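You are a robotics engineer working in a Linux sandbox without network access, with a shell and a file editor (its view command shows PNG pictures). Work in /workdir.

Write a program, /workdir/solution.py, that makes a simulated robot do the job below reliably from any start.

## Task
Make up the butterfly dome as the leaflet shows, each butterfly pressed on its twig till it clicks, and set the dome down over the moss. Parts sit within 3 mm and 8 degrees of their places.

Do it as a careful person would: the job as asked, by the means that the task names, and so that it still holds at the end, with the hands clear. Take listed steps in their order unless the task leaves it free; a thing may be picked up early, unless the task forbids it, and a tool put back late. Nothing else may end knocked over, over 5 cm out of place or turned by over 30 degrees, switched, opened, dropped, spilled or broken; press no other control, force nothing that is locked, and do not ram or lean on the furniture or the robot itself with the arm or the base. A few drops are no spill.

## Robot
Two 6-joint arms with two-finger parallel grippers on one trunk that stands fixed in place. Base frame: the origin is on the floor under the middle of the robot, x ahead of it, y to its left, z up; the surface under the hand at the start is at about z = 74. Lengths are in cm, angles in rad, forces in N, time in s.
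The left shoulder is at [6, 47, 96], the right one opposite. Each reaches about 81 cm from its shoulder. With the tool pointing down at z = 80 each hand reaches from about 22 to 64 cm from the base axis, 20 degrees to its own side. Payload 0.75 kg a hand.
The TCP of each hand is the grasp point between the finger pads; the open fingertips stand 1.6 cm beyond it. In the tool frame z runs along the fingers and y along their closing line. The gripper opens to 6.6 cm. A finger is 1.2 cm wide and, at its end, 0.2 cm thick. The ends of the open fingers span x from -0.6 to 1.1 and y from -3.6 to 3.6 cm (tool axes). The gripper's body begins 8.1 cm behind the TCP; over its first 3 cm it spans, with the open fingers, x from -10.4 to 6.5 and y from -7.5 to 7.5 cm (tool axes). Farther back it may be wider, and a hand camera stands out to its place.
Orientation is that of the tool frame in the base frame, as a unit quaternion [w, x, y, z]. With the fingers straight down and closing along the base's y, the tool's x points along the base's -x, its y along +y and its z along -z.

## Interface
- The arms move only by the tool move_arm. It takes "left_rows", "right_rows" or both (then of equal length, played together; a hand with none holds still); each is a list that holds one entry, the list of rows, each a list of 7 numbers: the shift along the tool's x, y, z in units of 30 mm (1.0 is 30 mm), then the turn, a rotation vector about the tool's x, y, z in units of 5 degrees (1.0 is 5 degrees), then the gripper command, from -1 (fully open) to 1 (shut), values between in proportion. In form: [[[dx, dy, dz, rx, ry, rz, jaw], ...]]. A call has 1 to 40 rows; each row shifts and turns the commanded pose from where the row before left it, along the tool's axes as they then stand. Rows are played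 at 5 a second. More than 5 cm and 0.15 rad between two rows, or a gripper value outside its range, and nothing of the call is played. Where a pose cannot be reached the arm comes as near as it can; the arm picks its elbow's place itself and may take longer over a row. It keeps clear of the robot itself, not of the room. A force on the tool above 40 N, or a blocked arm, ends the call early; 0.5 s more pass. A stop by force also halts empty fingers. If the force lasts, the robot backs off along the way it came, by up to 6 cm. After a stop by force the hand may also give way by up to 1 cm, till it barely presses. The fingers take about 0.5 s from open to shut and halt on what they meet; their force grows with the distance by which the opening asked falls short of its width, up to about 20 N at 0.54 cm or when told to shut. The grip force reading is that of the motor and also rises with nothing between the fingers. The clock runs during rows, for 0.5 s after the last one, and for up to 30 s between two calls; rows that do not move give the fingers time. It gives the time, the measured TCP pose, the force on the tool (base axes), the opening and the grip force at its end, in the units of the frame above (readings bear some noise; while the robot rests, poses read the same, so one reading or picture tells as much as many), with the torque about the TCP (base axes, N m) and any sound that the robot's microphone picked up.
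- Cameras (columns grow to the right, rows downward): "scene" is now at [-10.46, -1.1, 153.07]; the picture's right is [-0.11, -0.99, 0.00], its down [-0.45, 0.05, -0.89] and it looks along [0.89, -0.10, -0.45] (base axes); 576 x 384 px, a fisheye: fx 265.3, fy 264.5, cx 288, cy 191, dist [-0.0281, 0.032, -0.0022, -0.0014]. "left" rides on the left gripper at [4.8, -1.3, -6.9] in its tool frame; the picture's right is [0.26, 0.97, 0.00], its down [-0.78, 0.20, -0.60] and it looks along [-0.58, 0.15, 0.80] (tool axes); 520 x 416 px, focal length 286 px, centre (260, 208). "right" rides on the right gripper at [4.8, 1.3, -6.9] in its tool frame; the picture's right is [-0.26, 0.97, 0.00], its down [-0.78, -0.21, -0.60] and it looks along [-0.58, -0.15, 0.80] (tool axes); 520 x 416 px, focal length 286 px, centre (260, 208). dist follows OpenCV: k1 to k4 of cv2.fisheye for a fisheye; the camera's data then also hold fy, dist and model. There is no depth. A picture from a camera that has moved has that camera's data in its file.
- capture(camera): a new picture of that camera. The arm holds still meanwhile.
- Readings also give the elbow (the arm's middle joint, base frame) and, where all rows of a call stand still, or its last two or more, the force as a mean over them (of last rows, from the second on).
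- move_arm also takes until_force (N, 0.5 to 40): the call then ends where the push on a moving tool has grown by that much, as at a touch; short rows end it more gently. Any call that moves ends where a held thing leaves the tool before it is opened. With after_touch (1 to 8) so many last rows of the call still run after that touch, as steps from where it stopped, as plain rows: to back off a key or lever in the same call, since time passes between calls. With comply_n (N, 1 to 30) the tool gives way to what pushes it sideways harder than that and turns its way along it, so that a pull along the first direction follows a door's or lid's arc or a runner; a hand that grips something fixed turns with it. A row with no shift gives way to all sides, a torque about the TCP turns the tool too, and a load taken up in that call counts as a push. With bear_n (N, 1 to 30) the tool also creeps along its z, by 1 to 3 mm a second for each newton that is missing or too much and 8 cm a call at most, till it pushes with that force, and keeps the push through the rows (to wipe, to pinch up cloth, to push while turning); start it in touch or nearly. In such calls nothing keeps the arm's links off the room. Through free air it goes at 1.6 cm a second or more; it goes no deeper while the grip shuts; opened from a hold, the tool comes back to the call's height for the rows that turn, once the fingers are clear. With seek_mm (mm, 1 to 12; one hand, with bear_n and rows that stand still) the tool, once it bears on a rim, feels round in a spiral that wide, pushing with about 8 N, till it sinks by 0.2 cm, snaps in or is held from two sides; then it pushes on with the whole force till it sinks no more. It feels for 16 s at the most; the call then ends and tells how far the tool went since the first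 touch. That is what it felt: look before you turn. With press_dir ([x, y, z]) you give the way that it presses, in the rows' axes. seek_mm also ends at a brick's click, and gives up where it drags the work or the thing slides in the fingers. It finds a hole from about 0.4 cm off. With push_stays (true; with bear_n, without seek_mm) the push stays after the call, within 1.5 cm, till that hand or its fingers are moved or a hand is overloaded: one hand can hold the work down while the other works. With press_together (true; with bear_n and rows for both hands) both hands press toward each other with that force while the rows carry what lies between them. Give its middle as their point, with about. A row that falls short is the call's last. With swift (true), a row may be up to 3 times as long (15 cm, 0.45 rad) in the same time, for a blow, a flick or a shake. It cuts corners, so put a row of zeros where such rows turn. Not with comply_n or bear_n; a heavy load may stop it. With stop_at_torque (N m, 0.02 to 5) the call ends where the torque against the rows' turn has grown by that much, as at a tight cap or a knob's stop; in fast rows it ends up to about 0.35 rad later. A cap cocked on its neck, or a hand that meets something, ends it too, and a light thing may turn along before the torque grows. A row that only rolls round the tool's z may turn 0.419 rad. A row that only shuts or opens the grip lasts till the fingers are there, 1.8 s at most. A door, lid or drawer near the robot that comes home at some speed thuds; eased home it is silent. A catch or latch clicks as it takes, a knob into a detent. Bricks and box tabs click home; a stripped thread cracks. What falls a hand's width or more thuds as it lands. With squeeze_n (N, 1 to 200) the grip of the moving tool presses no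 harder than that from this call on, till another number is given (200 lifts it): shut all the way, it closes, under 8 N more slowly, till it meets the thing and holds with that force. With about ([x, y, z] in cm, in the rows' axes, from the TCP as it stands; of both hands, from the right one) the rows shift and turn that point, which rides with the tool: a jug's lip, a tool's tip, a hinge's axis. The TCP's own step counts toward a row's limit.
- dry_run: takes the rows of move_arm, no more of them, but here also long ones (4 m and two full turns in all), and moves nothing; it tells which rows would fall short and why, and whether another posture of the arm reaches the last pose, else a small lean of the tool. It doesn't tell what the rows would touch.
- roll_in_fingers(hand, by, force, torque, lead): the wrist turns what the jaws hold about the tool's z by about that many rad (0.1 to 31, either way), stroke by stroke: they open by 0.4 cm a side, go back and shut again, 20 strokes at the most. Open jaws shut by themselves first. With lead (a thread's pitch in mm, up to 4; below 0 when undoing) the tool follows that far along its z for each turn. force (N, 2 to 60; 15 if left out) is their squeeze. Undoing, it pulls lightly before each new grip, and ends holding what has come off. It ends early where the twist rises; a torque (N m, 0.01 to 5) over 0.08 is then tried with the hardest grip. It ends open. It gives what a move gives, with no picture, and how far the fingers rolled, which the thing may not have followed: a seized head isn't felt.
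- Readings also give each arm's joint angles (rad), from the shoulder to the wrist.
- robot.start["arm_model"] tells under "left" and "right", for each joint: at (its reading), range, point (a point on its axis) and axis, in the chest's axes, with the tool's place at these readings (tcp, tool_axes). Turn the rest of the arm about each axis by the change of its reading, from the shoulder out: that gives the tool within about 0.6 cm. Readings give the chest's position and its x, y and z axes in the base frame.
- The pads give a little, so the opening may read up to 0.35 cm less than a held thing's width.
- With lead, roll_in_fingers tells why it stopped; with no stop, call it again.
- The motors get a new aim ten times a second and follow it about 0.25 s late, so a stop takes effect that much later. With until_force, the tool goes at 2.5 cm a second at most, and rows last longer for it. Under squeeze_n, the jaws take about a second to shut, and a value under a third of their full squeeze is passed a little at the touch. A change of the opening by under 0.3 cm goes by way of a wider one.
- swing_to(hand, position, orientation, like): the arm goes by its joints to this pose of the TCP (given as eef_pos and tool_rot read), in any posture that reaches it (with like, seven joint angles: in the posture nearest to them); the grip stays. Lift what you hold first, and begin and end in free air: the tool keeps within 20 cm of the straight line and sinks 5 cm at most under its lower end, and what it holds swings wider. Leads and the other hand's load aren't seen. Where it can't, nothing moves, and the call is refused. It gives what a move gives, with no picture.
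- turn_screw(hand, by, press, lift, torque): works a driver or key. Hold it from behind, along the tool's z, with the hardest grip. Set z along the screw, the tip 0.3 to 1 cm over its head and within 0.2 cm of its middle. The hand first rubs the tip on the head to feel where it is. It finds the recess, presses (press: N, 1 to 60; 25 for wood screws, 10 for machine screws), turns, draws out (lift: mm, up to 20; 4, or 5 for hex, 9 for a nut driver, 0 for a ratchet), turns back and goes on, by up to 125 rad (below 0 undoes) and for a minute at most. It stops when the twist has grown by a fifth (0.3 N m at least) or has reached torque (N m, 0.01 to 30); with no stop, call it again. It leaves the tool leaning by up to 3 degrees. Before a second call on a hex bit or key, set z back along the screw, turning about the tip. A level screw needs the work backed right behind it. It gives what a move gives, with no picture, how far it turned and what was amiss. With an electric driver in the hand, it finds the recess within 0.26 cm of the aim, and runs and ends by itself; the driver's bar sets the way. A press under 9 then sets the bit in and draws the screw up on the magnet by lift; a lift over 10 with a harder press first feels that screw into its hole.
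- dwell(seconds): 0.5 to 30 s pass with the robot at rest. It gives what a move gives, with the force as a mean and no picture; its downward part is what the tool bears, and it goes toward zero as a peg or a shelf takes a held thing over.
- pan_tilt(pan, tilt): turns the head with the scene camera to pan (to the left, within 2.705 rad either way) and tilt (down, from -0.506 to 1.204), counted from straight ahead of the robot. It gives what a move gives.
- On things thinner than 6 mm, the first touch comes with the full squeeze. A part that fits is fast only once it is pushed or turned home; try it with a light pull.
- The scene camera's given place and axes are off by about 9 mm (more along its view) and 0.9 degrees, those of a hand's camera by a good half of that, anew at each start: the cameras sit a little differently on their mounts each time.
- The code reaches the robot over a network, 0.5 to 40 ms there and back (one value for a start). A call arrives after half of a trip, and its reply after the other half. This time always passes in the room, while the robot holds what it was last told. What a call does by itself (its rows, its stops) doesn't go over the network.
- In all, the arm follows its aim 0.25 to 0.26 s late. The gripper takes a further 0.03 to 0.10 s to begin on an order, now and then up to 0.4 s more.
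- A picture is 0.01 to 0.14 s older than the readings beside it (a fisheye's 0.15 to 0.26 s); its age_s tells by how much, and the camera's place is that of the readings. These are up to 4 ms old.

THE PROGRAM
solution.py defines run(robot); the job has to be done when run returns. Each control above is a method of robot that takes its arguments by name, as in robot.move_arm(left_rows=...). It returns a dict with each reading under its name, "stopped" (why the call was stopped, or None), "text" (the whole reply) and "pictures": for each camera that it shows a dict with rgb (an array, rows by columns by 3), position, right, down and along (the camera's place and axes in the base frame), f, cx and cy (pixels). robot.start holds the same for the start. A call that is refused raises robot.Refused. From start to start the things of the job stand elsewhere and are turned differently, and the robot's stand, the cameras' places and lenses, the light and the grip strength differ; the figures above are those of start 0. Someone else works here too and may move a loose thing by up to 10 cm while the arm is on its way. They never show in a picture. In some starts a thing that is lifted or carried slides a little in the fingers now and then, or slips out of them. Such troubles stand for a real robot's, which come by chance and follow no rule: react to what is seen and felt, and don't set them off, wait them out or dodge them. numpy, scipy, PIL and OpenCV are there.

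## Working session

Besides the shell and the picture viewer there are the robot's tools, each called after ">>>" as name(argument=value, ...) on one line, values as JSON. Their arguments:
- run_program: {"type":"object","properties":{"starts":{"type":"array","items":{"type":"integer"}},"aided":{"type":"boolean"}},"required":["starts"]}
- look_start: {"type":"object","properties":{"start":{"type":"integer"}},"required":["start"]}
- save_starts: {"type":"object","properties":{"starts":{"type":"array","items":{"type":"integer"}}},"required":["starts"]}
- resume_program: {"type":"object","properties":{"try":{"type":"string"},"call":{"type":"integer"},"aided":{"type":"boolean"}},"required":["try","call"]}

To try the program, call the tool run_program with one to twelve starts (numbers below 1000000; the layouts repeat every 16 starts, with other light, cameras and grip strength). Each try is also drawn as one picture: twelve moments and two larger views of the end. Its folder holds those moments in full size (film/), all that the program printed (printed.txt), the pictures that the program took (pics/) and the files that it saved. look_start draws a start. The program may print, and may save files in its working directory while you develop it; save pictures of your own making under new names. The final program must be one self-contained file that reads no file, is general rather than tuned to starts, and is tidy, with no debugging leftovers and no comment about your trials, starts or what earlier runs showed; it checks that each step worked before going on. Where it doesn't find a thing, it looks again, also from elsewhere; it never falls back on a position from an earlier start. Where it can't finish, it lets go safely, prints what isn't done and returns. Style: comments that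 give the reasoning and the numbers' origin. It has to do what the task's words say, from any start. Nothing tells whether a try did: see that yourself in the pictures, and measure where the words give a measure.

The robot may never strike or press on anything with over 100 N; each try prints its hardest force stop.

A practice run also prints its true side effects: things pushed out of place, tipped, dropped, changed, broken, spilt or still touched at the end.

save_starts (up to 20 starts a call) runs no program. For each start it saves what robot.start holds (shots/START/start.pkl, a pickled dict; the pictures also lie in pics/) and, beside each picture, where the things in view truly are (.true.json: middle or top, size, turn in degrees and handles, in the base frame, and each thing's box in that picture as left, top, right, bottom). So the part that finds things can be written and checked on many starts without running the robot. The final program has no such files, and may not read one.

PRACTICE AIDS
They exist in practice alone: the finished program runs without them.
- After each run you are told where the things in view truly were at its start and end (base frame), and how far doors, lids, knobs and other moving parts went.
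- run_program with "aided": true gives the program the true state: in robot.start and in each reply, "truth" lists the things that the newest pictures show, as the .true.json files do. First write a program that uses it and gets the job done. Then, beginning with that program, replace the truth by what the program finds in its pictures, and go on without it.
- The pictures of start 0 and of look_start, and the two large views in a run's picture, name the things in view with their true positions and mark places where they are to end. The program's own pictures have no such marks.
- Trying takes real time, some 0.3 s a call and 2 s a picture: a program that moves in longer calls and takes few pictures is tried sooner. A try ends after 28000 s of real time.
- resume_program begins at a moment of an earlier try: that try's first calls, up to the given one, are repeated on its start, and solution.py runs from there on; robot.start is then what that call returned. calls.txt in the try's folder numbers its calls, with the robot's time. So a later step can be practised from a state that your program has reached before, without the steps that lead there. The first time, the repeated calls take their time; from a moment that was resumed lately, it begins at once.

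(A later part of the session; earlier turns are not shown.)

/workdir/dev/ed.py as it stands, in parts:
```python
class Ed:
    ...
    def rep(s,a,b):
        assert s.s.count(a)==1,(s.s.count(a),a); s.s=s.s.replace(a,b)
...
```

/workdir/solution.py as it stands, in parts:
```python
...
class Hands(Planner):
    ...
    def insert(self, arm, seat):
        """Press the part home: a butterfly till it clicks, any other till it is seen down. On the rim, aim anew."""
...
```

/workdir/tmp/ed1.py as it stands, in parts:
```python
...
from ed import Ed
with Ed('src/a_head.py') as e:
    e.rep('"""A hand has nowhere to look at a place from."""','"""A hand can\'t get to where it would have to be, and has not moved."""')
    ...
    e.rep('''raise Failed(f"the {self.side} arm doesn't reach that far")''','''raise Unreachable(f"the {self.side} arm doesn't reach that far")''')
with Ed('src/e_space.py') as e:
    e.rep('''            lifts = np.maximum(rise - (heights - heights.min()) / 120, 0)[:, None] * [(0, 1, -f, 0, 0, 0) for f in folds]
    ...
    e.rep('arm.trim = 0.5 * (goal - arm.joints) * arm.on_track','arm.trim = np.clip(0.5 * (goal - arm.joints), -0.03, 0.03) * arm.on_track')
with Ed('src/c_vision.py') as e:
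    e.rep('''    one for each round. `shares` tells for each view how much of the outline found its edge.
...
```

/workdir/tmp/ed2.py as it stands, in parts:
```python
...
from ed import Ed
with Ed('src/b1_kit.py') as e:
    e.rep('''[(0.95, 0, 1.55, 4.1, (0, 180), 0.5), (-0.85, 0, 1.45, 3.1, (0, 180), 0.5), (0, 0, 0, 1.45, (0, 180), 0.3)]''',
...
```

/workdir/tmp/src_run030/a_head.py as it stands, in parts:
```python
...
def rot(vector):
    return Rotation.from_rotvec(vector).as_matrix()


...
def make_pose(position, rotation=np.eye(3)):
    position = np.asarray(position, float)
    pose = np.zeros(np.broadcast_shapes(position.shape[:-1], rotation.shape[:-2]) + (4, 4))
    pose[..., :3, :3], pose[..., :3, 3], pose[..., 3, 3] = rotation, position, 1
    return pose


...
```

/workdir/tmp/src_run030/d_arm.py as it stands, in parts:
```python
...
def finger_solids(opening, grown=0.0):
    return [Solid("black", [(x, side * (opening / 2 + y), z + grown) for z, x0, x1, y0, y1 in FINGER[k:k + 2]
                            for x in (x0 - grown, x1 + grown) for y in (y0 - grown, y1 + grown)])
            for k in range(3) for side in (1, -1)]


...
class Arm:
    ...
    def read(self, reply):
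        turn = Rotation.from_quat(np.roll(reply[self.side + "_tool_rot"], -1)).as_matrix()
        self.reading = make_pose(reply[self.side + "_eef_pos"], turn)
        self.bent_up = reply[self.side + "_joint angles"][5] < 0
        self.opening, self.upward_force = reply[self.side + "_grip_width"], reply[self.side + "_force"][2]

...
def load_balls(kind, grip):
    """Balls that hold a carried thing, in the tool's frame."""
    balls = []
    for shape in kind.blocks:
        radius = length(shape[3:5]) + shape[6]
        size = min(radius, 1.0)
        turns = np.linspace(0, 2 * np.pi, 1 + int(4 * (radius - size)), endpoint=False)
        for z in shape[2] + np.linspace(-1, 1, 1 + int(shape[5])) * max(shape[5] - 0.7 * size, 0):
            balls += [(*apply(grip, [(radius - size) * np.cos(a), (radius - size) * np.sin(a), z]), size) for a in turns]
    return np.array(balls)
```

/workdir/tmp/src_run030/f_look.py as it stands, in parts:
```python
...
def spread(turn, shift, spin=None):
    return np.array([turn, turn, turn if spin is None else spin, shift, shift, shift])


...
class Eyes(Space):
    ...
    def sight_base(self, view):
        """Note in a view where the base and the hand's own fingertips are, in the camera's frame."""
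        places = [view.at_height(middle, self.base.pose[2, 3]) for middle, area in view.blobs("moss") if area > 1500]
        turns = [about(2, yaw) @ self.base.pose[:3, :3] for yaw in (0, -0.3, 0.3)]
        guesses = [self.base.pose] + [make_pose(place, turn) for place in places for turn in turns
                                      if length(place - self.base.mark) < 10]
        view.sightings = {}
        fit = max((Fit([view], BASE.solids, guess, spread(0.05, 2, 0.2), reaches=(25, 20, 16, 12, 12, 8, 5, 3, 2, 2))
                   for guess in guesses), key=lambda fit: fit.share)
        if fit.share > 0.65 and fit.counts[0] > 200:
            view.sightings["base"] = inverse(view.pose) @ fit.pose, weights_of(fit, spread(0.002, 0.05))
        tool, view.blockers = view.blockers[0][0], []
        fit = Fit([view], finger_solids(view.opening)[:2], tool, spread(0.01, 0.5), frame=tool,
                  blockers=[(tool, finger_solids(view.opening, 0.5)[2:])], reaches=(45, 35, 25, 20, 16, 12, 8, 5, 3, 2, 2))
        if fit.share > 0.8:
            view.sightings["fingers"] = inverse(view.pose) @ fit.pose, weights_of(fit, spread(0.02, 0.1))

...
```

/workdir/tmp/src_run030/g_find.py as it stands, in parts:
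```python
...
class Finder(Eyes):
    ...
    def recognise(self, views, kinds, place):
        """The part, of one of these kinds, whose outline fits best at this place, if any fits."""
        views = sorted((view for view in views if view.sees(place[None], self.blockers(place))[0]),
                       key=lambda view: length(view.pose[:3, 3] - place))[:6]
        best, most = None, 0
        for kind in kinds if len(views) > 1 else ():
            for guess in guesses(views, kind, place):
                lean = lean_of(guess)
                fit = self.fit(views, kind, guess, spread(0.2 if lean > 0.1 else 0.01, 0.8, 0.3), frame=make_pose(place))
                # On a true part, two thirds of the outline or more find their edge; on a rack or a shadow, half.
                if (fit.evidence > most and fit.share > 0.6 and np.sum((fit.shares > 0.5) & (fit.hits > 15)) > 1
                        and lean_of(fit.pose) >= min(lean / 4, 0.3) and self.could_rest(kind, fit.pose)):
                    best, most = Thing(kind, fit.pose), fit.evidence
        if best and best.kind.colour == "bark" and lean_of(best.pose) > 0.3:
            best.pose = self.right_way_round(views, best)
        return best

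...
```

```bash
cd /workdir; cat src/i_job.py; cat dev/debug.py dev/drops.py
```

```text
# ---------------------------------------------------------------- the job

def leaflet():
    """The seats in the leaflet's order; within a step the far ones first, so that no hand reaches over a part."""
    pegs = {hole: Seat(f"{kind.name} in the {hole} hole", kind, make_pose([*HOLES[hole], -PEG]), step,
                       depth=PEG + 0.1, push=1.2)  # the brass ring round a hole stands 0.1 proud
            for step, kind, hole in ((2, CRYSTAL, "rear"), (2, TOADSTOOL, "middle"), (2, TOADSTOOL, "front"),
                                     (3, LONG_TWIG, "rear right"), (3, SHORT_TWIG, "front right"),
                                     (3, LONG_TWIG, "rear left"), (3, SHORT_TWIG, "front left"))}
    pins = [Seat(f"{kind.name} on the {hole} twig", kind, make_pose((pegs[hole].kind.height - SOCKET) * UP), step,
                 pegs[hole], depth=SOCKET, push=3)
            for step, kind, hole in ((4, YELLOW, "front left"), (4, PINK, "front right"),
                                     (5, BLUE, "rear left"), (5, ORANGE, "rear right"))]
    # The dome's rim has to clear the highest butterflies, 10 over the plinth.
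    dome = Seat("dome over the moss", DOME, make_pose(PLINTH * UP), 6, depth=-PLINTH, clear=10.2, push=0.6)
    return [*pegs.values(), *pins, dome]


class Job(Hands):
    """Works through the leaflet, and takes up again what goes wrong."""

    def __init__(self, robot):
        super().__init__(robot)
        self.seats = leaflet()
        self.surveyed = False
        self.hints = []  # where missing things were last

    def open_seats(self):
        return [seat for seat in self.seats if not seat.thing]

    def loose(self, kind):
        seated = [seat.thing for seat in self.seats]
        return [thing for thing in self.things if thing.kind is kind and thing not in seated]

    def forget(self, thing):
        self.things.remove(thing)
        self.hints.append(np.r_[thing.mark[:2], self.base.pose[2, 3] + BOARD + thing.kind.mark[2]])

    def take_stock(self, seats):
        """Make sure of the dome, the one tall thing in the arms' way, and find what is missing for these seats."""
        if not self.surveyed:
            for arm in self.arms:
                self.park(arm)
            self.find_base()
            views = self.survey(self.arms, FAR_STOPS)
            self.search(views)
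            self.hunt([])
            self.survey(self.arms[::-1], NEAR_STOPS, views)
            self.surveyed = True
        for dome in self.loose(DOME):
            with contextlib.suppress(Unreachable):
                view = self.look(self.nearest_arms(dome.mark)[0], dome.mark, 33, 55 * DEG, 0, without=[dome])
                if not self.refit([view], dome, np.array([1e-3] * 3 + [0.2, 0.2, 0.02])):
                    self.forget(dome)
        if self.hints or not all(self.loose(seat.kind) for seat in seats):
            self.hunt(self.hints)
            self.hints = []

    def choose(self, seats):
        """The move for the first of these seats that has a good one, or else the best there is."""
        moves = []
        for seat in seats:
            moves += [self.plan(thing, seat) for thing in self.loose(seat.kind)]
            if any(move.merit > 0.03 for move in moves):
                break
        # A part that has fallen on the base goes first: it may lie in its twin's way.
        best = max(moves, key=lambda move: move.merit * (1 + 9 * (length(move.thing.mark - self.base.mark) < 8)),
                   default=None)
        if not best or best.merit <= 0:
            for thing in {move.thing for move in moves}:  # a second look may show it otherwise
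                self.forget(thing)
            raise Failed(f"the {seats[0].kind.name} can't be {'gripped' if best else 'found'}")
        return best

    def deliver(self, arm, seat):
        """Take the held part to its seat; after a mishap that leaves it in the fingers, once more."""
        for last in (False, True):
            try:
                arm.load.pose = arm.pose @ arm.grip
                if not self.in_mouth(arm.load, seat):
                    self.lift(arm)
                    self.measure_grip(arm, [self.snap(arm)])
                    self.bring(arm, seat)
                return self.insert(arm, seat) if seat.depth else self.set_down(arm, seat)
            except Failed:
                if self.has_clicked(seat):
                    return
                if last or not arm.holds:
                    raise

    def let_go(self, arm):
        """Empty a hand after a failure; what it still holds is first set down on a free spot."""
        with contextlib.suppress(Failed):
            self.park(self.other(arm))
        for rests in (None, None, [(arm.pose @ arm.grip)[:3, :3]]) if arm.holds else ():
            with contextlib.suppress(Failed):
                self.lift(arm)
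                seat = max(self.stopovers(arm.load, rests), key=lambda seat: self.approach(arm, seat)[0], default=None)
                if seat and arm.holds:
                    self.bring(arm, seat)
                    self.set_down(arm, seat)
                    break
        for _ in range(3):
            with contextlib.suppress(Failed):
                return self.release(arm)

    def carry_out(self, move):
        arm, thing, seat = move.arm, move.thing, move.seat
        taken_at, self.clicks = thing.pose @ move.hold, 0
        try:
            self.grasp(arm, thing, move.hold, move.width)
            self.deliver(arm, seat)
            seat.pressings += 1
            self.release(arm)
        except Failed:
            self.spoiled.append(taken_at)
            seat.mishaps += 1
            if seat.kind is CRYSTAL and seat.mishaps > 2:  # its peg is round: better any way round than left out
                seat.symmetry = 0
            self.let_go(arm)
            self.forget(thing)
            raise
        if not self.check(thing, seat):
            self.forget(thing)

    def claim(self, seats):
        """Count a seat done whose part is seen in it. Pressed home twice, a part is as well in as it will go."""
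        for seat in seats:
            for thing in self.loose(seat.kind):
                placed = self.sits(thing, seat) or (seat.pressings > 1 and self.in_mouth(thing, seat))
                if placed and (seat.clicked or not seat.holder):
                    seat.thing = thing
                    return True
        return False

    def inspect(self):
        """Look the seated parts over from two sides. One that has plainly left its seat is to be put back."""
        with contextlib.suppress(Unreachable):
            views = [self.look(arm, self.base.mark + 4 * UP, 24, 40 * DEG, 0, without=self.things) for arm in self.arms]
            self.register(views, self.base)
            for seat in (seat for seat in self.seats if seat.thing):
                fit = self.fit(views, seat.kind, seat.thing.pose, spread(0.03, 0.15), [seat.thing])
                if fit.counts.sum() > 55 and fit.shares.max() < 0.25:  # a half hidden one gets the benefit of the doubt
                    self.forget(seat.thing)
                    seat.thing, seat.pressings = None, 0

    def clear_hands(self):
        for arm in self.arms * 2:  # one arm may have to wait till the other is out of its way
            with contextlib.suppress(Failed):
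                self.park(arm)

    def advance(self):
        if self.surveyed and self.open_seats()[0].kind is DOME:
            self.inspect()
        seats = [seat for seat in self.open_seats() if seat.step == self.open_seats()[0].step]
        self.take_stock(seats)
        if not self.claim(seats):
            self.carry_out(self.choose(seats))
            self.claim(seats)


def run(robot):
    job = Job(robot)
    fruitless = 0  # rounds since a seat was last done; a stopover or a dropped part costs one or two
    while job.open_seats() and fruitless < 10:
        before = len(job.open_seats())
        try:
            job.advance()
        except Failed as trouble:
            print(f"Trouble: {trouble}.")
            job.clear_hands()
        fruitless = 0 if len(job.open_seats()) < before else fruitless + 1
    job.clear_hands()
    for seat in job.seats:
        if not seat.thing:
            print(f"Not done: {seat.name}.")
        elif not job.sits(seat.thing, seat):
            print(f"Pressed home, but not seen to sit exactly: {seat.name}.")

# ======== development only ========
import pickle, time, traceback, sys
np.set_printoptions(precision=2, suppress=True, linewidth=200)
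_LOGF=open('trace.txt','w'); _VIEWS=[]; _FITS=[]; _STATE={'truth':[], 't':0}
def say(*a): print('%.0f'%_STATE['t'],*a,file=_LOGF,flush=True)
def _wrap(cls,name,after=None,before=None):
    f=getattr(cls,name,None)
    if f is None: return
    def g(self,*a,**k):
        if before: before(self,*a,**k)
        t=time.process_time(); r=f(self,*a,**k); _STATE['dt']=time.process_time()-t
        if after: after(self,r,*a,**k)
        return r
    setattr(cls,name,g)
def _pose(P): return f"{P[:3,3]} lean {np.degrees(lean_of(P)):.1f} yaw {np.degrees(yaw_of(P)):.0f}"
def _truth(kind,P):
    c=apply(P,(kind.corners.min(0)+kind.corners.max(0))/2); T=[t for t in _STATE['truth'] if kind.name in t['name'] and 'board' not in t['name'] and 'leaflet' not in t['name']]
    if not T: return ''
    t=min(T,key=lambda t:length(t['centre']-c)); return f"| truth err {c-t['centre']} tilt {t['tilt']} yaw {t['yaw']+90}"
def _snap(self,v,arm):
    v.n=len(_VIEWS); _VIEWS.append(dict(png=cv2.imencode('.png',np.interp(v.rgb,(0,240,290),(0,240,255)).round().astype(np.uint8))[1],side=arm.side,motors=arm.motors,opening=arm.opening,pose=v.pose,board=arm.board_rgb,hands=[(a.pose,a.opening) for a in (arm,self.other(arm))],truth=_STATE['truth'],t=_STATE['t']))
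    say('  snap',v.n,arm.side,'eye',v.pose[:3,3])
def _orient(self,r,v):
    if hasattr(v,'n'): _VIEWS[v.n].update(pose=v.pose,board=v.arm.board_rgb,hands=[(v.blockers[0][0],v.opening)])
def _fit(self,f,views,kind,guess,doubt,without=(),**k):
    if _STATE.get('quiet'): return
    _FITS.append(dict(views=[(v.n,v.pose) for v in views],kind=kind.name,guess=guess,pose=f.pose,doubt=doubt,opts=k,base=self.base.pose,others=[(t.kind.name,t.pose) for t in self.things if t not in without]))
    if kind is BASE and len(views)==1 and f.share>.6: return
    say('  fit',len(_FITS)-1,kind.name,f.shares,f.counts,_pose(f.pose),'moved',f.pose[:3,3]-guess[:3,3],_truth(kind,f.pose) if kind is not BASE else '')
def _glide(self,r,goal,step=.5):
    p=self.grip[:3,3] if self.load else PAD
    say('    glide',self.side[0],'to',apply(goal,p),'miss(r,t,z mm)',(about(2,-self.wish[0])@(apply(self.pose,p)-apply(goal,p))*10).round(1),'F',_STATE['reply'][self.side+'_force'],'w',self.opening,'call',_STATE.get('n'))
def _tool(T): return f"{T[:3,3]} tilt {np.degrees(np.arcsin(-T[2,0])):.0f} head {np.degrees(np.arctan2(-T[0,1],T[1,1])):.0f}"
_wrap(Eyes,'snap',_snap); _wrap(Eyes,'orient',_orient); _wrap(Eyes,'fit',_fit); _wrap(Arm,'glide',_glide)
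_wrap(Arm,'set_jaw',lambda s,r,o,**k:say('    jaw',round(o,2),'->',s.opening,_STATE['reply'][s.side+'_grasp_force'],'call',_STATE.get('n')))
_wrap(Space,'travel',lambda s,r,a,g:say('  travel',a.side,_tool(a.pose_at(g)),'miss',a.pose[:3,3]-a.pose_at(g)[:3,3],'q',g,'call',_STATE.get('n')))
_wrap(Eyes,'calibrate',lambda s,r,V:say('  cal',list(V[-1].sightings),np.degrees(V[-1].arm.errors[:9]),V[-1].arm.errors[9:],_pose(s.base.pose),'%.1fs'%_STATE['dt']))
_wrap(Planner,'plan',lambda s,r,t,seat,*a,**k:say('PLAN',seat.name,'from',t.mark,'%.2f'%r.merit,r.arm.side,_tool(t.pose@r.hold),r.seat.name[:8],'%.1fs'%_STATE['dt']))
_wrap(Arm,'nudge',lambda s,r,d:say('    nudge',d,'foot',apply(s.pose,s.grip[:3,3] if s.load else PAD),'F',_STATE['reply'][s.side+'_force'],'w',s.opening,'call',_STATE.get('n')))
_wrap(Hands,'check',lambda s,r,t,seat:say('CHECK',seat.name,r,_pose(inverse(s.goal(seat))@t.pose)))
for _n in ('lift',): setattr(Hands,_n,lambda s,a,f=getattr(Hands,_n):f(a))
for _n in ('grasp','lift','release','bring','set_down','post_watcher','insert','press'): _wrap(Hands,_n,before=lambda s,*a,_n=_n,**k:say(_n.upper(),'call',_STATE.get('n')))
_wrap(Hands,'watch',lambda s,r,a,seat,*x,**k:say('  WATCH offset',s.misfit(a.load,seat)[:3,3],'lean %.1f'%np.degrees(lean_of(a.load.pose))))
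def _finit(s,*a): say('FAILED',*a); Exception.__init__(s,*a)
Failed.__init__=_finit
_wrap(Finder,'search',lambda s,r,v:(_STATE.update(quiet=0,base=s.base.pose),say('SEARCH',[x.n for x in v],'missing',[k.name for k in s.missing()],'%.0fs'%_STATE['dt']),[say('   found',t.kind.name,_pose(t.pose)) for t in s.things if t not in _STATE['had']]),lambda s,v:_STATE.update(quiet=1,had=list(s.things)))
_wrap(Job,'forget',lambda s,r,t:say('FORGET',t.kind.name))
class _Robot:
    def __init__(s,r): s.r=r; _STATE['n']=0
    def __getattr__(s,n):
        f=getattr(s.r,n)
        if n in('start','Refused'): return f
        def g(**k):
            _STATE['n']+=1; r=f(**k)
            if n=='capture':
                _STATE['truth']=r.get('truth',[])
                if k['camera']=='scene': _STATE.setdefault('scene',[]).append(r['pictures']['scene'])
            else:
                _STATE['reply']=r; _STATE['t']=r['time']
                x=[l for l in r['text'].split('\n') if not l.startswith(('stops so','left_','right_','chest','head ','time','left joints','right joints'))]
                if x: say('  TEXT',str(x)[:400])
            return r
        return g
_run=run
def run(robot):
    try: _run(_Robot(robot))
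    except Exception: say(traceback.format_exc()); print(traceback.format_exc()[-600:])
    finally: pickle.dump((_VIEWS,_FITS,_STATE.get('scene'),_STATE.get('base')),open('log.pkl','wb')); say('cpu',time.process_time())

# ======== development only: let parts fall on purpose ========
_rng=None; _dropped=set()
_travel=Space.travel
def _travel_drop(self,arm,goal):
    global _rng
    if _rng is None: _rng=np.random.default_rng(int(abs(self.robot.start['left_force'][0]*1000+self.robot.start['right_eef_pos'][0]*7919)))
    t=arm.load
    if t and t.kind not in _dropped:
        _dropped.add(t.kind)
        if _rng.random()<DROP.get(t.kind.name.split()[-1],0):
            way,_=self.route(arm,goal); k=max(2,int(len(way)*_rng.uniform(0.02,SHARE)))
            arm.trim=np.zeros(6); arm.follow(way[:k],rest=1)
            say('DROP',t.kind.name,(arm.pose@arm.grip)[:3,3])
            arm.set_jaw(arm.width+.7); arm.set_jaw(0)
            if not arm.holds: arm.lose_track(); raise Failed('dropped on purpose')
    return _travel(self,arm,goal)
Space.travel=_travel_drop
_leaflet=leaflet
def leaflet(): 
    L=_leaflet(); return [L[i] for i in ONLY]
```

```bash
cd /workdir; cat src/*.py > tmp/clean.py; awk 'length>120{print FILENAME": "FNR": "length}' src/*.py; python - <<'E'
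import re
L=open('tmp/clean.py').read().split('\n')
for i,l in enumerate(L):
    if re.match(r'(def|class) |# ----',l):
        n=0;j=i-1
        while j>=0 and L[j]=='': n+=1;j-=1
        if n!=2: print(i+1,n,l[:80],'| prev:',L[j][:50])
E
python -m pyflakes tmp/clean.py 2>&1 | head; cat dev/ed.py
```

```text
src/d_arm.py: 223: 121
src/f_look.py: 131: 123
src/g_find.py: 79: 121
39 1 def rot(vector): | prev: # ------------------------------------------------
122 1 class Solid: | prev: # ------------------------------------------------
152 3 def block(radius, bottom, top, half=(0, 0), at=(0, 0)): | prev:     return Solid(colour, [(at[0] + r * np.cos(a), 
287 1 # ---------------------------------------------------------------- pictures | prev:         return apply(self.pose, self.kind.mark)
731 1 class Space: | prev: # ------------------------------------------------
1551 1 def leaflet(): | prev: # ------------------------------------------------
python3.13: No module named pyflakes
class Ed:
    def __init__(s,p): s.p=p; s.s=open(p).read()
    def __enter__(s): return s
    def __exit__(s,t,*a):
        if t is None: open(s.p,'w').write(s.s)
    def rep(s,a,b):
        assert s.s.count(a)==1,(s.s.count(a),a); s.s=s.s.replace(a,b)
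    def cut(s,a,b,new):
        i=s.s.index(a); j=s.s.index(b,i) if b else len(s.s); s.s=s.s[:i]+new+s.s[j:]
```

```bash
cd /workdir; cat dev/final.py | head -50; OMP_NUM_THREADS=1 python dev/final.py runs/030_* 2>&1 | tail -30; ls runs/030_start271
```

```text
import sys,pickle,numpy as np
np.set_printoptions(precision=2,suppress=True)
for run in sys.argv[1:]:
    try: V=pickle.load(open(f'runs/{run}/log.pkl','rb'))[0]
    except Exception as e: continue
    out=[]
    for v in V[-4:]:
        T={t['name']:t for t in v['truth']}
        d=[t for n,t in T.items() if 'dome' in n and 'leaflet' not in n and 'board' not in n]; b=[t for n,t in T.items() if 'mossy' in n]
        if d and b: out.append(np.array(d[0]['centre'])-b[0]['centre'])
    print(run,*out)
print(d,b)
Traceback (most recent call last):
  File "/workdir/dev/final.py", line 12, in <module>
    print(d,b)
          ^
NameError: name 'd' is not defined. Did you mean: 'id'?
calls.txt
film
film.png
log.pkl
pics
printed.txt
solution.py
trace.txt
```

```bash
cd /workdir; python - <<'E'
import sys; sys.path.insert(0,'dev')
from ed import Ed
with Ed('src/a_head.py') as e:
    e.rep("poses\n\ndef rot(","poses\n\n\ndef rot(")
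with Ed('src/b0_solid.py') as e:
    e.rep("shapes\n\nclass Solid","shapes\n\n\nclass Solid")
    e.s=e.s.rstrip('\n')+'\n'
with Ed('src/b1_kit.py') as e:
    e.s='\n\n'+e.s.lstrip('\n')
with Ed('src/c_vision.py') as e:
    e.s='\n\n'+e.s.lstrip('\n')
with Ed('src/e_space.py') as e:
    e.rep("about\n\nclass Space","about\n\n\nclass Space")
with Ed('src/i_job.py') as e:
    e.rep("job\n\ndef leaflet","job\n\n\ndef leaflet")
with Ed('src/d_arm.py') as e:
    e.rep("""        turns = np.linspace(0, 2 * np.pi, 1 + int(4 * (radius - size)), endpoint=False)
""","""        ring = radius - size
        turns = np.linspace(0, 2 * np.pi, 1 + int(4 * ring), endpoint=False)
""")
    e.rep("[(radius - size) * np.cos(a), (radius - size) * np.sin(a), z]","[ring * np.cos(a), ring * np.sin(a), z]")
with Ed('src/f_look.py') as e:
    e.rep("""                  blockers=[(tool, finger_solids(view.opening, 0.5)[2:])], reaches=(45, 35, 25, 20, 16, 12, 8, 5, 3, 2, 2))
""","""                  blockers=[(tool, finger_solids(view.opening, 0.5)[2:])],
                  reaches=(45, 35, 25, 20, 16, 12, 8, 5, 3, 2, 2))
""")
with Ed('src/g_find.py') as e:
    e.rep("""                fit = self.fit(views, kind, guess, spread(0.2 if lean > 0.1 else 0.01, 0.8, 0.3), frame=make_pose(place))
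""","""                doubt = spread(0.2 if lean > 0.1 else 0.01, 0.8, 0.3)
                fit = self.fit(views, kind, guess, doubt, frame=make_pose(place))
""")
E
cat src/*.py > solution.py; awk 'length>120{print FILENAME": "FNR": "length}' solution.py; python - <<'E'
import re,ast,collections
src=open('/workdir/solution.py').read()
L=src.split('\n')
for i,l in enumerate(L):
    if re.match(r'(def|class) |# ----',l):
        n=0;j=i-1
        while j>=0 and L[j]=='': n+=1;j-=1
        if n!=2: print(i+1,n,l[:80],'| prev:',L[j][:50])
# unused names
T=ast.parse(src)
words=collections.Counter(re.findall(r'[A-Za-z_][A-Za-z_0-9]*',src))
for n in ast.walk(T):
    if isinstance(n,(ast.FunctionDef,ast.ClassDef)) and words[n.name]<2: print('unused',n.name)
    if isinstance(n,ast.Name) and isinstance(n.ctx,ast.Store) and words[n.id]<2: print('unused',n.id)
    if isinstance(n,ast.Attribute) and isinstance(n.ctx,ast.Store) and words[n.attr]<2: print('unused',n.attr)
import importlib.util
sp=importlib.util.spec_from_file_location('s','/workdir/solution.py'); m=importlib.util.module_from_spec(sp); sp.loader.exec_module(m)
print(m.load_balls(m.DOME,m.np.eye(4)).shape)
E
rm -rf __pycache__; cp -r src tmp/src_run031
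python -c "
for s in (464,481,498,515,532,549,566,583,600,619,637,655): print(s,s%16,end='; ')"
```

```text
(191, 4)
464 0; 481 1; 498 2; 515 3; 532 4; 549 5; 566 6; 583 7; 600 8; 619 11; 637 13; 655 15; 
```

>>> run_program(starts=[464,481,498,515,532,549,566,583,600,619,637,655])

```text
start 464: the program ran to its end; ended at 1152 s after 636 calls; force stops 0; side effects: none; picture: runs/031_start464/film.png
truly, at the start (base frame, cm): toadstool middle [56.4, 34.1, 77.2], turned 52.0 degrees; toadstool middle [59.3, 23.8, 77.2], turned 60.0 degrees; long twig middle [39.0, 19.5, 79.9], turned -90.0 degrees; long twig middle [51.0, 19.5, 79.9], turned -90.0 degrees; short twig middle [45.0, 19.5, 78.2], turned -90.0 degrees; clear dome middle [56.8, -16.5, 83.3], turned -90.0 degrees; blue butterfly middle [45.1, -11.5, 77.0], turned -90.0 degrees; orange butterfly middle [37.6, -20.0, 77.0], turned -90.0 degrees; yellow butterfly middle [37.6, -11.5, 77.0], turned -90.0 degrees; pink butterfly middle [45.1, -20.0, 77.0], turned -90.0 degrees; mossy base middle [49.5, 3.5, 76.3], turned -90.0 degrees; butterfly dome project board middle [48.5, 3.5, 75.3], turned -90.0 degrees; purple t-shirt middle [67.5, 54.4, 77.5], its own corners (two of the hem, then the upper outer ends) [[71.8, 54.4, 74.5], [67.5, 56.0, 74.5], [62.6, 62.4, 74.5], [68.6, 43.8, 74.7]], the middle of its top edge [62.5, 51.9, 74.5], 20% lying open; shirt basket middle [67.0, 54.0, 76.5], turned -90.0 degrees
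truly, at the end (base frame, cm): toadstool middle [44.9, 3.5, 78.3], turned 79.0 degrees; crystal point middle [54.6, 3.5, 78.9], turned -151.0 degrees; long twig middle [52.0, 0.4, 80.9], turned 134.0 degrees; long twig middle [52.0, 6.6, 80.9], turned -101.0 degrees; short twig middle [47.4, 6.9, 79.2], turned -104.0 degrees; short twig middle [47.5, 0.1, 79.2], turned 167.0 degrees; clear dome middle [49.6, 3.4, 84.9], turned -82.0 degrees; blue butterfly middle [52.1, 6.6, 85.8], turned -90.0 degrees; orange butterfly middle [52.1, 0.4, 85.8], turned -90.0 degrees; yellow butterfly middle [47.5, 6.9, 82.4], turned -91.0 degrees; pink butterfly middle [47.6, 0.1, 82.4], turned -91.0 degrees

start 481: the program ran to its end; ended at 1238 s after 700 calls; force stops 0; side effects: none; picture: runs/031_start481/film.png
truly, at the start (base frame, cm): toadstool middle [52.3, 18.8, 77.2], turned 102.0 degrees; toadstool middle [68.3, 18.2, 77.2], turned 164.0 degrees; crystal point middle [57.3, 28.8, 77.8], turned 151.0 degrees; long twig middle [44.0, 14.5, 79.9], turned -90.0 degrees; long twig middle [56.0, 14.5, 79.9], turned -90.0 degrees; short twig middle [50.0, 14.5, 78.2], turned -90.0 degrees; clear dome middle [61.8, -21.5, 83.3], turned -90.0 degrees; blue butterfly middle [50.1, -16.5, 77.0], turned -90.0 degrees; orange butterfly middle [42.6, -25.0, 77.0], turned -90.0 degrees; yellow butterfly middle [42.6, -16.5, 77.0], turned -90.0 degrees; pink butterfly middle [50.1, -25.0, 77.0], turned -90.0 degrees; butterfly dome project board middle [53.5, -1.5, 75.3], turned -90.0 degrees; mossy base middle [54.5, -1.5, 76.3], turned -90.0 degrees; purple t-shirt middle [72.5, 49.4, 77.5], its own corners (two of the hem, then the upper outer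 ends) [[76.8, 49.4, 74.5], [72.5, 51.0, 74.5], [67.6, 57.4, 74.5], [73.6, 38.8, 74.7]], the middle of its top edge [67.5, 46.9, 74.5], 20% lying open; shirt basket middle [72.0, 49.0, 76.5], turned -90.0 degrees
truly, at the end (base frame, cm): toadstool middle [49.8, -1.6, 78.3], turned 156.0 degrees; crystal point middle [59.5, -1.5, 78.9], turned 90.0 degrees; long twig middle [57.1, -4.6, 80.9], turned -122.0 degrees; long twig middle [57.0, 1.6, 80.9], turned -91.0 degrees; short twig middle [52.4, 1.8, 79.2], turned -101.0 degrees; short twig middle [52.5, -4.9, 79.2], turned -169.0 degrees; clear dome middle [54.7, -1.5, 84.9], turned -61.0 degrees; blue butterfly middle [57.1, 1.6, 85.8], turned -91.0 degrees; orange butterfly middle [57.1, -4.6, 85.8], turned -91.0 degrees; yellow butterfly middle [52.4, 1.8, 82.4], turned -91.0 degrees; pink butterfly middle [52.5, -4.9, 82.4], turned -90.0 degrees

start 498: the program ran to its end; ended at 1145 s after 627 calls; force stops 0; side effects: none; picture: runs/031_start498/film.png
truly, at the start (base frame, cm): toadstool middle [66.1, 15.3, 76.1], turned -103.0 degrees; toadstool middle [30.5, 22.3, 76.1], turned 33.0 degrees; crystal point middle [37.2, 8.1, 77.8], turned -48.0 degrees; long twig middle [39.0, 14.5, 79.9], turned -90.0 degrees; long twig middle [51.0, 14.5, 79.9], turned -90.0 degrees; short twig middle [57.0, 14.5, 78.2], turned -90.0 degrees; short twig middle [45.0, 14.5, 78.2], turned -90.0 degrees; clear dome middle [58.1, -22.4, 83.3], turned -116.0 degrees; blue butterfly middle [45.1, -16.5, 77.0], turned -90.0 degrees; orange butterfly middle [37.6, -25.0, 77.0], turned -90.0 degrees; yellow butterfly middle [37.6, -16.5, 77.0], turned -90.0 degrees; pink butterfly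 middle [45.1, -25.0, 77.0], turned -90.0 degrees; mossy base middle [49.5, -1.5, 76.3], turned -90.0 degrees; butterfly dome project board middle [48.5, -1.5, 75.3], turned -90.0 degrees
truly, at the end (base frame, cm): toadstool middle [45.0, -1.5, 78.3], turned -111.0 degrees; crystal point middle [54.7, -1.4, 78.9], turned -31.0 degrees; long twig middle [52.2, -4.5, 80.9], turned -116.0 degrees; long twig middle [52.2, 1.6, 80.9], turned -102.0 degrees; short twig middle [47.6, 1.9, 79.2], turned -111.0 degrees; short twig middle [47.6, -4.9, 79.2], turned 167.0 degrees; clear dome middle [49.7, -1.5, 84.9], turned -103.0 degrees; blue butterfly middle [52.2, 1.6, 85.8], turned -90.0 degrees; orange butterfly middle [52.2, -4.5, 85.8], turned -90.0 degrees; yellow butterfly middle [47.6, 1.9, 82.4], turned -90.0 degrees; pink butterfly middle [47.6, -4.9, 82.4], turned -90.0 degrees

start 515: the program ran to its end; ended at 1171 s after 663 calls; force stops 0; side effects: none; picture: runs/031_start515/film.png
truly, at the start (base frame, cm): toadstool middle [30.5, -13.4, 75.1], turned 113.0 degrees; toadstool middle [39.8, 27.6, 76.1], turned -59.0 degrees; crystal point middle [37.1, 2.3, 77.8], turned -92.0 degrees; long twig middle [39.0, 9.5, 79.9], turned -90.0 degrees; long twig middle [51.0, 9.5, 79.9], turned -90.0 degrees; short twig middle [57.0, 9.5, 78.2], turned -90.0 degrees; short twig middle [45.0, 9.5, 78.2], turned -90.0 degrees; clear dome middle [56.8, -26.5, 83.3], turned -90.0 degrees; blue butterfly middle [45.1, -21.5, 77.0], turned -90.0 degrees; orange butterfly middle [37.6, -30.0, 77.0], turned -90.0 degrees; yellow butterfly middle [37.6, -21.5, 77.0], turned -90.0 degrees; pink butterfly middle [45.1, -30.0, 77.0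], turned -90.0 degrees; mossy base middle [49.5, -6.5, 76.3], turned -90.0 degrees; butterfly dome project board middle [48.5, -6.5, 75.3], turned -90.0 degrees
truly, at the end (base frame, cm): toadstool middle [44.9, -6.4, 78.3], turned -118.0 degrees; crystal point middle [54.6, -6.4, 78.9], turned -88.0 degrees; long twig middle [52.2, -9.5, 80.9], turned -109.0 degrees; long twig middle [52.1, -3.3, 80.9], turned -87.0 degrees; short twig middle [47.5, -3.0, 79.2], turned -102.0 degrees; short twig middle [47.5, -9.9, 79.2], turned -98.0 degrees; clear dome middle [49.7, -6.4, 84.9], turned -70.0 degrees; blue butterfly middle [52.2, -3.3, 85.8], turned -90.0 degrees; orange butterfly middle [52.2, -9.5, 85.8], turned -90.0 degrees; yellow butterfly middle [47.6, -3.0, 82.4], turned -90.0 degrees; pink butterfly middle [47.6, -9.9, 82.4], turned -89.0 degrees

start 532: the program ran to its end; ended at 1212 s after 686 calls; force stops 0; side effects: none; picture: runs/031_start532/film.png
truly, at the start (base frame, cm): toadstool middle [33.6, 2.7, 77.2], turned 100.0 degrees; toadstool middle [39.6, 35.6, 77.2], turned -45.0 degrees; crystal point middle [50.7, 35.8, 77.8], turned -52.0 degrees; long twig middle [39.0, 19.5, 79.9], turned -90.0 degrees; long twig middle [51.0, 19.5, 79.9], turned -90.0 degrees; short twig middle [57.0, 19.5, 78.2], turned -90.0 degrees; short twig middle [45.0, 19.5, 78.2], turned -90.0 degrees; clear dome middle [56.8, -16.5, 83.3], turned -90.0 degrees; blue butterfly middle [45.1, -11.5, 77.0], turned -90.0 degrees; orange butterfly middle [37.6, -20.0, 77.0], turned -90.0 degrees; yellow butterfly middle [37.6, -11.5, 77.0], turned -90.0 degrees; pink butterfly middle [45.1, -20.0, 77.0], turned -90.0 degrees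; mossy base middle [49.5, 3.5, 76.3], turned -90.0 degrees; butterfly dome project board middle [48.5, 3.5, 75.3], turned -90.0 degrees
truly, at the end (base frame, cm): toadstool middle [49.5, 3.4, 78.3], turned 87.0 degrees; toadstool middle [45.0, 3.4, 78.3], turned 56.0 degrees; crystal point middle [54.7, 3.4, 78.9], turned 152.0 degrees; long twig middle [52.1, 0.3, 80.9], turned 133.0 degrees; long twig middle [52.2, 6.5, 80.9], turned -101.0 degrees; short twig middle [47.6, 6.8, 79.2], turned -106.0 degrees; short twig middle [47.6, 0.0, 79.2], turned 162.0 degrees; clear dome middle [49.7, 3.6, 84.9], turned -59.0 degrees; blue butterfly middle [52.3, 6.5, 85.8], turned -90.0 degrees; orange butterfly middle [52.2, 0.3, 85.8], turned -91.0 degrees; yellow butterfly middle [47.6, 6.8, 82.4], turned -91.0 degrees; pink butterfly middle [47.6, 0.0, 82.4], turned -91.0 degrees

start 549: the program ran to its end; ended at 1468 s after 844 calls; force stops 0; side effects: none; picture: runs/031_start549/film.png
truly, at the start (base frame, cm): toadstool middle [43.4, 23.2, 77.2], turned -21.0 degrees; toadstool middle [51.8, 36.0, 77.2], turned -9.0 degrees; long twig middle [39.0, 19.5, 79.9], turned -90.0 degrees; long twig middle [51.0, 19.5, 79.9], turned -90.0 degrees; short twig middle [45.0, 19.5, 78.2], turned -90.0 degrees; clear dome middle [56.8, -16.5, 83.3], turned -90.0 degrees; blue butterfly middle [45.1, -11.5, 77.0], turned -90.0 degrees; orange butterfly middle [37.6, -20.0, 77.0], turned -90.0 degrees; yellow butterfly middle [37.6, -11.5, 77.0], turned -90.0 degrees; pink butterfly middle [45.1, -20.0, 77.0], turned -90.0 degrees; mossy base middle [49.5, 3.5, 76.3], turned -90.0 degrees; butterfly dome project board middle [48.5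, 3.5, 75.3], turned -90.0 degrees; purple t-shirt middle [67.5, 54.4, 77.5], its own corners (two of the hem, then the upper outer ends) [[71.8, 54.4, 74.5], [67.5, 56.0, 74.5], [62.6, 62.4, 74.5], [68.6, 43.8, 74.7]], the middle of its top edge [62.5, 51.9, 74.5], 20% lying open
truly, at the end (base frame, cm): toadstool middle [44.8, 3.5, 78.3], turned 27.0 degrees; toadstool middle [49.3, 3.5, 78.3], turned -178.0 degrees; crystal point middle [54.5, 3.5, 78.9], turned 29.0 degrees; long twig middle [52.0, 0.4, 80.9], turned 131.0 degrees; long twig middle [52.0, 6.6, 80.9], turned -97.0 degrees; short twig middle [47.4, 6.9, 79.2], turned -103.0 degrees; short twig middle [47.4, 0.2, 79.2], turned 169.0 degrees; clear dome middle [49.7, 3.5, 84.9], turned -85.0 degrees; blue butterfly middle [52.1, 6.6, 85.8], turned -89.0 degrees; orange butterfly middle [52.1, 0.4, 85.8], turned -87.0 degrees; yellow butterfly middle [47.5, 6.9, 82.4], turned -89.0 degrees; pink butterfly middle [47.4, 0.2, 82.4], turned -91.0 degrees
Trouble: the right arm was stopped: it fell short.

start 566: the program ran to its end; ended at 1147 s after 653 calls; force stops 0; side effects: none; picture: runs/031_start566/film.png
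truly, at the start (base frame, cm): toadstool middle [30.0, 16.2, 77.2], turned -171.0 degrees; toadstool middle [55.7, 11.0, 77.2], turned 102.0 degrees; crystal point middle [55.3, 26.1, 77.8], turned 179.0 degrees; long twig middle [34.0, 19.5, 79.9], turned -90.0 degrees; long twig middle [46.0, 19.5, 79.9], turned -90.0 degrees; short twig middle [52.0, 19.5, 78.2], turned -90.0 degrees; short twig middle [40.0, 19.5, 78.2], turned -90.0 degrees; clear dome middle [51.8, -16.5, 83.3], turned -90.0 degrees; blue butterfly middle [40.1, -11.5, 77.0], turned -90.0 degrees; orange butterfly middle [32.6, -20.0, 77.0], turned -90.0 degrees; yellow butterfly middle [32.6, -11.5, 77.0], turned -90.0 degrees; pink butterfly middle [40.1, -20.0, 77.0], turned -90.0 degrees; mossy base middle [44.5, 3.5, 76.3], turned -90.0 degrees; butterfly dome project board middle [43.5, 3.5, 75.3], turned -90.0 degrees; purple t-shirt middle [62.5, 54.4, 77.5], its own corners (two of the hem, then the upper outer ends) [[66.8, 54.4, 74.5], [62.5, 56.0, 74.5], [57.6, 62.4, 74.5], [63.6, 43.8, 74.7]], the middle of its top edge [57.5, 51.9, 74.5], 20% lying open; shirt basket middle [62.0, 54.0, 76.5], turned -90.0 degrees
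truly, at the end (base frame, cm): toadstool middle [39.9, 3.4, 78.3], turned 79.0 degrees; crystal point middle [49.6, 3.4, 78.9], turned 150.0 degrees; long twig middle [47.0, 0.3, 80.9], turned 140.0 degrees; long twig middle [47.0, 6.5, 80.9], turned -101.0 degrees; short twig middle [42.5, 6.8, 79.2], turned -107.0 degrees; short twig middle [42.4, 0.0, 79.2], turned 162.0 degrees; clear dome middle [44.7, 3.5, 84.9], turned -70.0 degrees; blue butterfly middle [47.1, 6.5, 85.8], turned -90.0 degrees; orange butterfly middle [47.1, 0.3, 85.8], turned -91.0 degrees; yellow butterfly middle [42.5, 6.8, 82.4], turned -90.0 degrees; pink butterfly middle [42.5, 0.0, 82.4], turned -90.0 degrees

start 583: the program ran to its end; ended at 1309 s after 707 calls; force stops 0; side effects: none; picture: runs/031_start583/film.png
truly, at the start (base frame, cm): toadstool middle [28.1, 14.1, 77.2], turned -157.0 degrees; toadstool middle [60.3, 11.0, 76.1], turned -72.0 degrees; crystal point middle [25.6, 11.6, 74.8], turned 37.0 degrees; long twig middle [34.0, 14.5, 79.9], turned -90.0 degrees; long twig middle [46.0, 14.5, 79.9], turned -90.0 degrees; short twig middle [52.0, 14.5, 78.2], turned -90.0 degrees; short twig middle [40.0, 14.5, 78.2], turned -90.0 degrees; clear dome middle [51.8, -21.5, 83.3], turned -90.0 degrees; blue butterfly middle [40.1, -16.5, 77.0], turned -90.0 degrees; orange butterfly middle [32.6, -25.0, 77.0], turned -90.0 degrees; yellow butterfly middle [32.6, -16.5, 77.0], turned -90.0 degrees; pink butterfly middle [40.1, -25.0, 77.0], turned -90.0 degrees; mossy base middle [44.5, -1.5, 76.3], turned -90.0 degrees; butterfly dome project board middle [43.5, -1.5, 75.3], turned -90.0 degrees
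truly, at the end (base frame, cm): toadstool middle [44.3, -1.4, 78.3], turned 179.0 degrees; toadstool middle [39.9, -1.4, 78.3], turned -123.0 degrees; crystal point middle [49.5, -1.3, 78.9], turned -146.0 degrees; long twig middle [47.0, -4.5, 80.9], turned -102.0 degrees; long twig middle [47.1, 1.8, 80.9], turned -101.0 degrees; short twig middle [42.5, 2.1, 79.2], turned -114.0 degrees; short twig middle [42.5, -4.7, 79.2], turned 169.0 degrees; clear dome middle [44.5, -1.3, 84.9], turned -77.0 degrees; blue butterfly middle [47.1, 1.8, 85.8], turned -89.0 degrees; orange butterfly middle [47.1, -4.5, 85.8], turned -91.0 degrees; yellow butterfly middle [42.5, 2.1, 82.4], turned -91.0 degrees; pink butterfly middle [42.5, -4.7, 82.4], turned -90.0 degrees
Trouble: the dome isn't where it was.

start 600: the program ran to its end; ended at 1285 s after 704 calls; force stops 0; side effects: none; picture: runs/031_start600/film.png
truly, at the start (base frame, cm): toadstool middle [54.1, 18.5, 77.2], turned -19.0 degrees; toadstool middle [31.2, 19.3, 77.2], turned -179.0 degrees; crystal point middle [53.9, 2.9, 77.8], turned 147.0 degrees; long twig middle [29.0, 14.5, 79.9], turned -90.0 degrees; long twig middle [41.0, 14.5, 79.9], turned -90.0 degrees; short twig middle [47.0, 14.5, 78.2], turned -90.0 degrees; short twig middle [35.0, 14.5, 78.2], turned -90.0 degrees; clear dome middle [46.8, -21.5, 83.3], turned -90.0 degrees; blue butterfly middle [35.1, -16.5, 77.0], turned -90.0 degrees; orange butterfly middle [27.6, -25.0, 77.0], turned -90.0 degrees; yellow butterfly middle [27.6, -16.5, 77.0], turned -90.0 degrees; pink butterfly middle [35.1, -25.0, 77.0], turned -90.0 degrees; mossy base middle [39.5, -1.5, 76.3], turned -90.0 degrees; butterfly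 dome project board middle [38.5, -1.5, 75.3], turned -90.0 degrees; butterfly dome leaflet middle [70.1, 8.7, 87.3], turned -86.0 degrees; purple t-shirt middle [57.5, 49.4, 77.5], its own corners (two of the hem, then the upper outer ends) [[61.8, 49.4, 74.5], [57.5, 51.0, 74.5], [52.6, 57.4, 74.5], [58.6, 38.8, 74.7]], the middle of its top edge [52.5, 46.9, 74.5], 20% lying open
truly, at the end (base frame, cm): toadstool middle [39.3, -1.4, 78.3], turned -43.0 degrees; toadstool middle [34.7, -1.3, 78.3], turned -178.0 degrees; crystal point middle [44.4, -1.4, 78.9], turned 90.0 degrees; long twig middle [41.9, -4.5, 80.9], turned -117.0 degrees; long twig middle [41.9, 1.7, 80.9], turned 26.0 degrees; short twig middle [37.4, 2.1, 79.2], turned -107.0 degrees; short twig middle [37.3, -4.7, 79.2], turned -71.0 degrees; clear dome middle [39.6, -1.2, 84.9], turned -65.0 degrees; blue butterfly middle [42.0, 1.7, 85.8], turned -90.0 degrees; orange butterfly middle [42.0, -4.5, 85.8], turned -91.0 degrees; yellow butterfly middle [37.4, 2.1, 82.4], turned -91.0 degrees; pink butterfly middle [37.4, -4.7, 82.4], turned -91.0 degrees; purple t-shirt middle [57.5, 49.4, 77.5], its own corners (two of the hem, then the upper outer ends) [[61.8, 49.4, 74.5], [57.5, 51.0, 74.5], [52.6, 57.4, 74.5], [58.6, 38.8, 74.7]], the middle of its top edge [52.5, 46.9, 74.5], 20% lying open; green t-shirt middle [56.5, -52.4, 77.5], its own corners (two of the hem, then the upper outer ends) [[52.2, -52.4, 74.5], [56.5, -54.0, 74.5], [61.4, -60.4, 74.5], [55.4, -41.8, 74.7]], the middle of its top edge [61.5, -49.9, 74.5], 20% lying open

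start 619: the program ran to its end; ended at 1158 s after 632 calls; force stops 0; side effects: none; picture: runs/031_start619/film.png
truly, at the start (base frame, cm): toadstool middle [61.3, 4.8, 77.2], turned 159.0 degrees; toadstool middle [60.2, -4.3, 77.2], turned 73.0 degrees; crystal point middle [29.5, -11.3, 76.7], turned 49.0 degrees; long twig middle [39.0, 4.5, 79.9], turned -90.0 degrees; long twig middle [51.0, 4.5, 79.9], turned -90.0 degrees; short twig middle [57.0, 4.5, 78.2], turned -90.0 degrees; short twig middle [45.0, 4.5, 78.2], turned -90.0 degrees; clear dome middle [56.8, -31.5, 83.3], turned -90.0 degrees; blue butterfly middle [45.1, -26.5, 77.0], turned -90.0 degrees; orange butterfly middle [37.6, -35.0, 77.0], turned -90.0 degrees; yellow butterfly middle [37.6, -26.5, 77.0], turned -90.0 degrees; pink butterfly middle [45.1, -35.0, 77.0], turned -90.0 degrees; mossy base middle [49.5, -11.5, 76.3], turned -90.0 degrees; butterfly dome project board middle [48.5, -11.5, 75.3], turned -90.0 degrees
truly, at the end (base frame, cm): toadstool middle [44.9, -11.5, 78.3], turned -154.0 degrees; toadstool middle [49.4, -11.5, 78.3], turned 92.0 degrees; crystal point middle [54.6, -11.4, 78.9], turned -31.0 degrees; long twig middle [52.2, -14.5, 80.9], turned -116.0 degrees; long twig middle [52.1, -8.3, 80.9], turned -177.0 degrees; short twig middle [47.5, -8.1, 79.2], turned -110.0 degrees; short twig middle [47.5, -14.9, 79.2], turned -105.0 degrees; clear dome middle [49.7, -11.5, 84.9], turned -61.0 degrees; blue butterfly middle [52.2, -8.3, 85.8], turned -89.0 degrees; orange butterfly middle [52.2, -14.5, 85.8], turned -89.0 degrees; yellow butterfly middle [47.5, -8.1, 82.4], turned -89.0 degrees; pink butterfly middle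 [47.6, -14.9, 82.4], turned -89.0 degrees

start 637: the program ran to its end; ended at 1288 s after 704 calls; force stops 0; side effects: none; picture: runs/031_start637/film.png
truly, at the start (base frame, cm): toadstool middle [44.2, 33.8, 75.3], turned 175.0 degrees; toadstool middle [57.5, -7.8, 77.2], turned -95.0 degrees; crystal point middle [55.4, 16.5, 77.8], turned -146.0 degrees; long twig middle [34.0, 14.5, 79.9], turned -90.0 degrees; long twig middle [46.0, 14.5, 79.9], turned -90.0 degrees; short twig middle [52.0, 14.5, 78.2], turned -90.0 degrees; short twig middle [40.0, 14.5, 78.2], turned -90.0 degrees; clear dome middle [54.4, -25.9, 83.3], turned -94.0 degrees; blue butterfly middle [40.1, -16.5, 77.0], turned -90.0 degrees; orange butterfly middle [32.6, -25.0, 77.0], turned -90.0 degrees; yellow butterfly middle [32.6, -16.5, 77.0], turned -90.0 degrees; pink butterfly middle [40.1, -25.0, 77.0], turned -90.0 degrees; mossy base middle [44.5, -1.5, 76.3], turned -90.0 degrees; butterfly dome project board middle [43.5, -1.5, 75.3], turned -90.0 degrees; butterfly dome leaflet middle [74.2, 6.3, 87.3], turned -88.0 degrees
truly, at the end (base frame, cm): toadstool middle [40.0, -1.4, 78.3], turned 67.0 degrees; crystal point middle [49.7, -1.4, 78.9], turned -86.0 degrees; long twig middle [47.2, -4.5, 80.9], turned -103.0 degrees; long twig middle [47.2, 1.7, 80.9], turned -105.0 degrees; short twig middle [42.6, 2.0, 79.2], turned -102.0 degrees; short twig middle [42.6, -4.8, 79.2], turned 168.0 degrees; clear dome middle [44.8, -1.3, 84.9], turned -60.0 degrees; blue butterfly middle [47.2, 1.7, 85.8], turned -89.0 degrees; orange butterfly middle [47.3, -4.5, 85.8], turned -89.0 degrees; yellow butterfly middle [42.6, 2.0, 82.4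], turned -89.0 degrees; pink butterfly middle [42.7, -4.8, 82.4], turned -90.0 degrees

start 655: the program ran to its end; ended at 1341 s after 732 calls; force stops 0; side effects: none; picture: runs/031_start655/film.png
truly, at the start (base frame, cm): toadstool middle [44.6, 17.1, 77.2], turned 12.0 degrees; toadstool middle [44.6, -3.8, 77.2], turned -128.0 degrees; crystal point middle [61.9, 19.3, 77.8], turned 178.0 degrees; long twig middle [49.0, 14.5, 79.9], turned -90.0 degrees; long twig middle [61.0, 14.5, 79.9], turned -90.0 degrees; short twig middle [67.0, 14.5, 78.2], turned -90.0 degrees; short twig middle [55.0, 14.5, 78.2], turned -90.0 degrees; clear dome middle [66.8, -21.5, 83.3], turned -90.0 degrees; blue butterfly middle [55.1, -16.5, 77.0], turned -90.0 degrees; orange butterfly middle [47.6, -25.0, 77.0], turned -90.0 degrees; yellow butterfly middle [47.6, -16.5, 77.0], turned -90.0 degrees; pink butterfly middle [55.1, -25.0, 77.0], turned -90.0 degrees; mossy base middle [59.5, -1.5, 76.3], turned -90.0 degrees; butterfly dome project board middle [58.5, -1.5, 75.3], turned -90.0 degrees
truly, at the end (base frame, cm): toadstool middle [55.0, -1.4, 78.3], turned 40.0 degrees; toadstool middle [59.5, -1.4, 78.3], turned -67.0 degrees; crystal point middle [64.7, -1.3, 78.9], turned -148.0 degrees; long twig middle [62.2, -4.4, 80.9], turned -110.0 degrees; long twig middle [62.1, 1.8, 80.9], turned -49.0 degrees; short twig middle [57.6, 2.0, 79.2], turned -103.0 degrees; short twig middle [57.6, -4.8, 79.2], turned -30.0 degrees; clear dome middle [59.7, -1.4, 84.9], turned -87.0 degrees; blue butterfly middle [62.2, 1.8, 85.8], turned -88.0 degrees; orange butterfly middle [62.3, -4.4, 85.8], turned -90.0 degrees; yellow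 butterfly middle [57.6, 2.0, 82.4], turned -90.0 degrees; pink butterfly middle [57.7, -4.8, 82.4], turned -90.0 degrees
```

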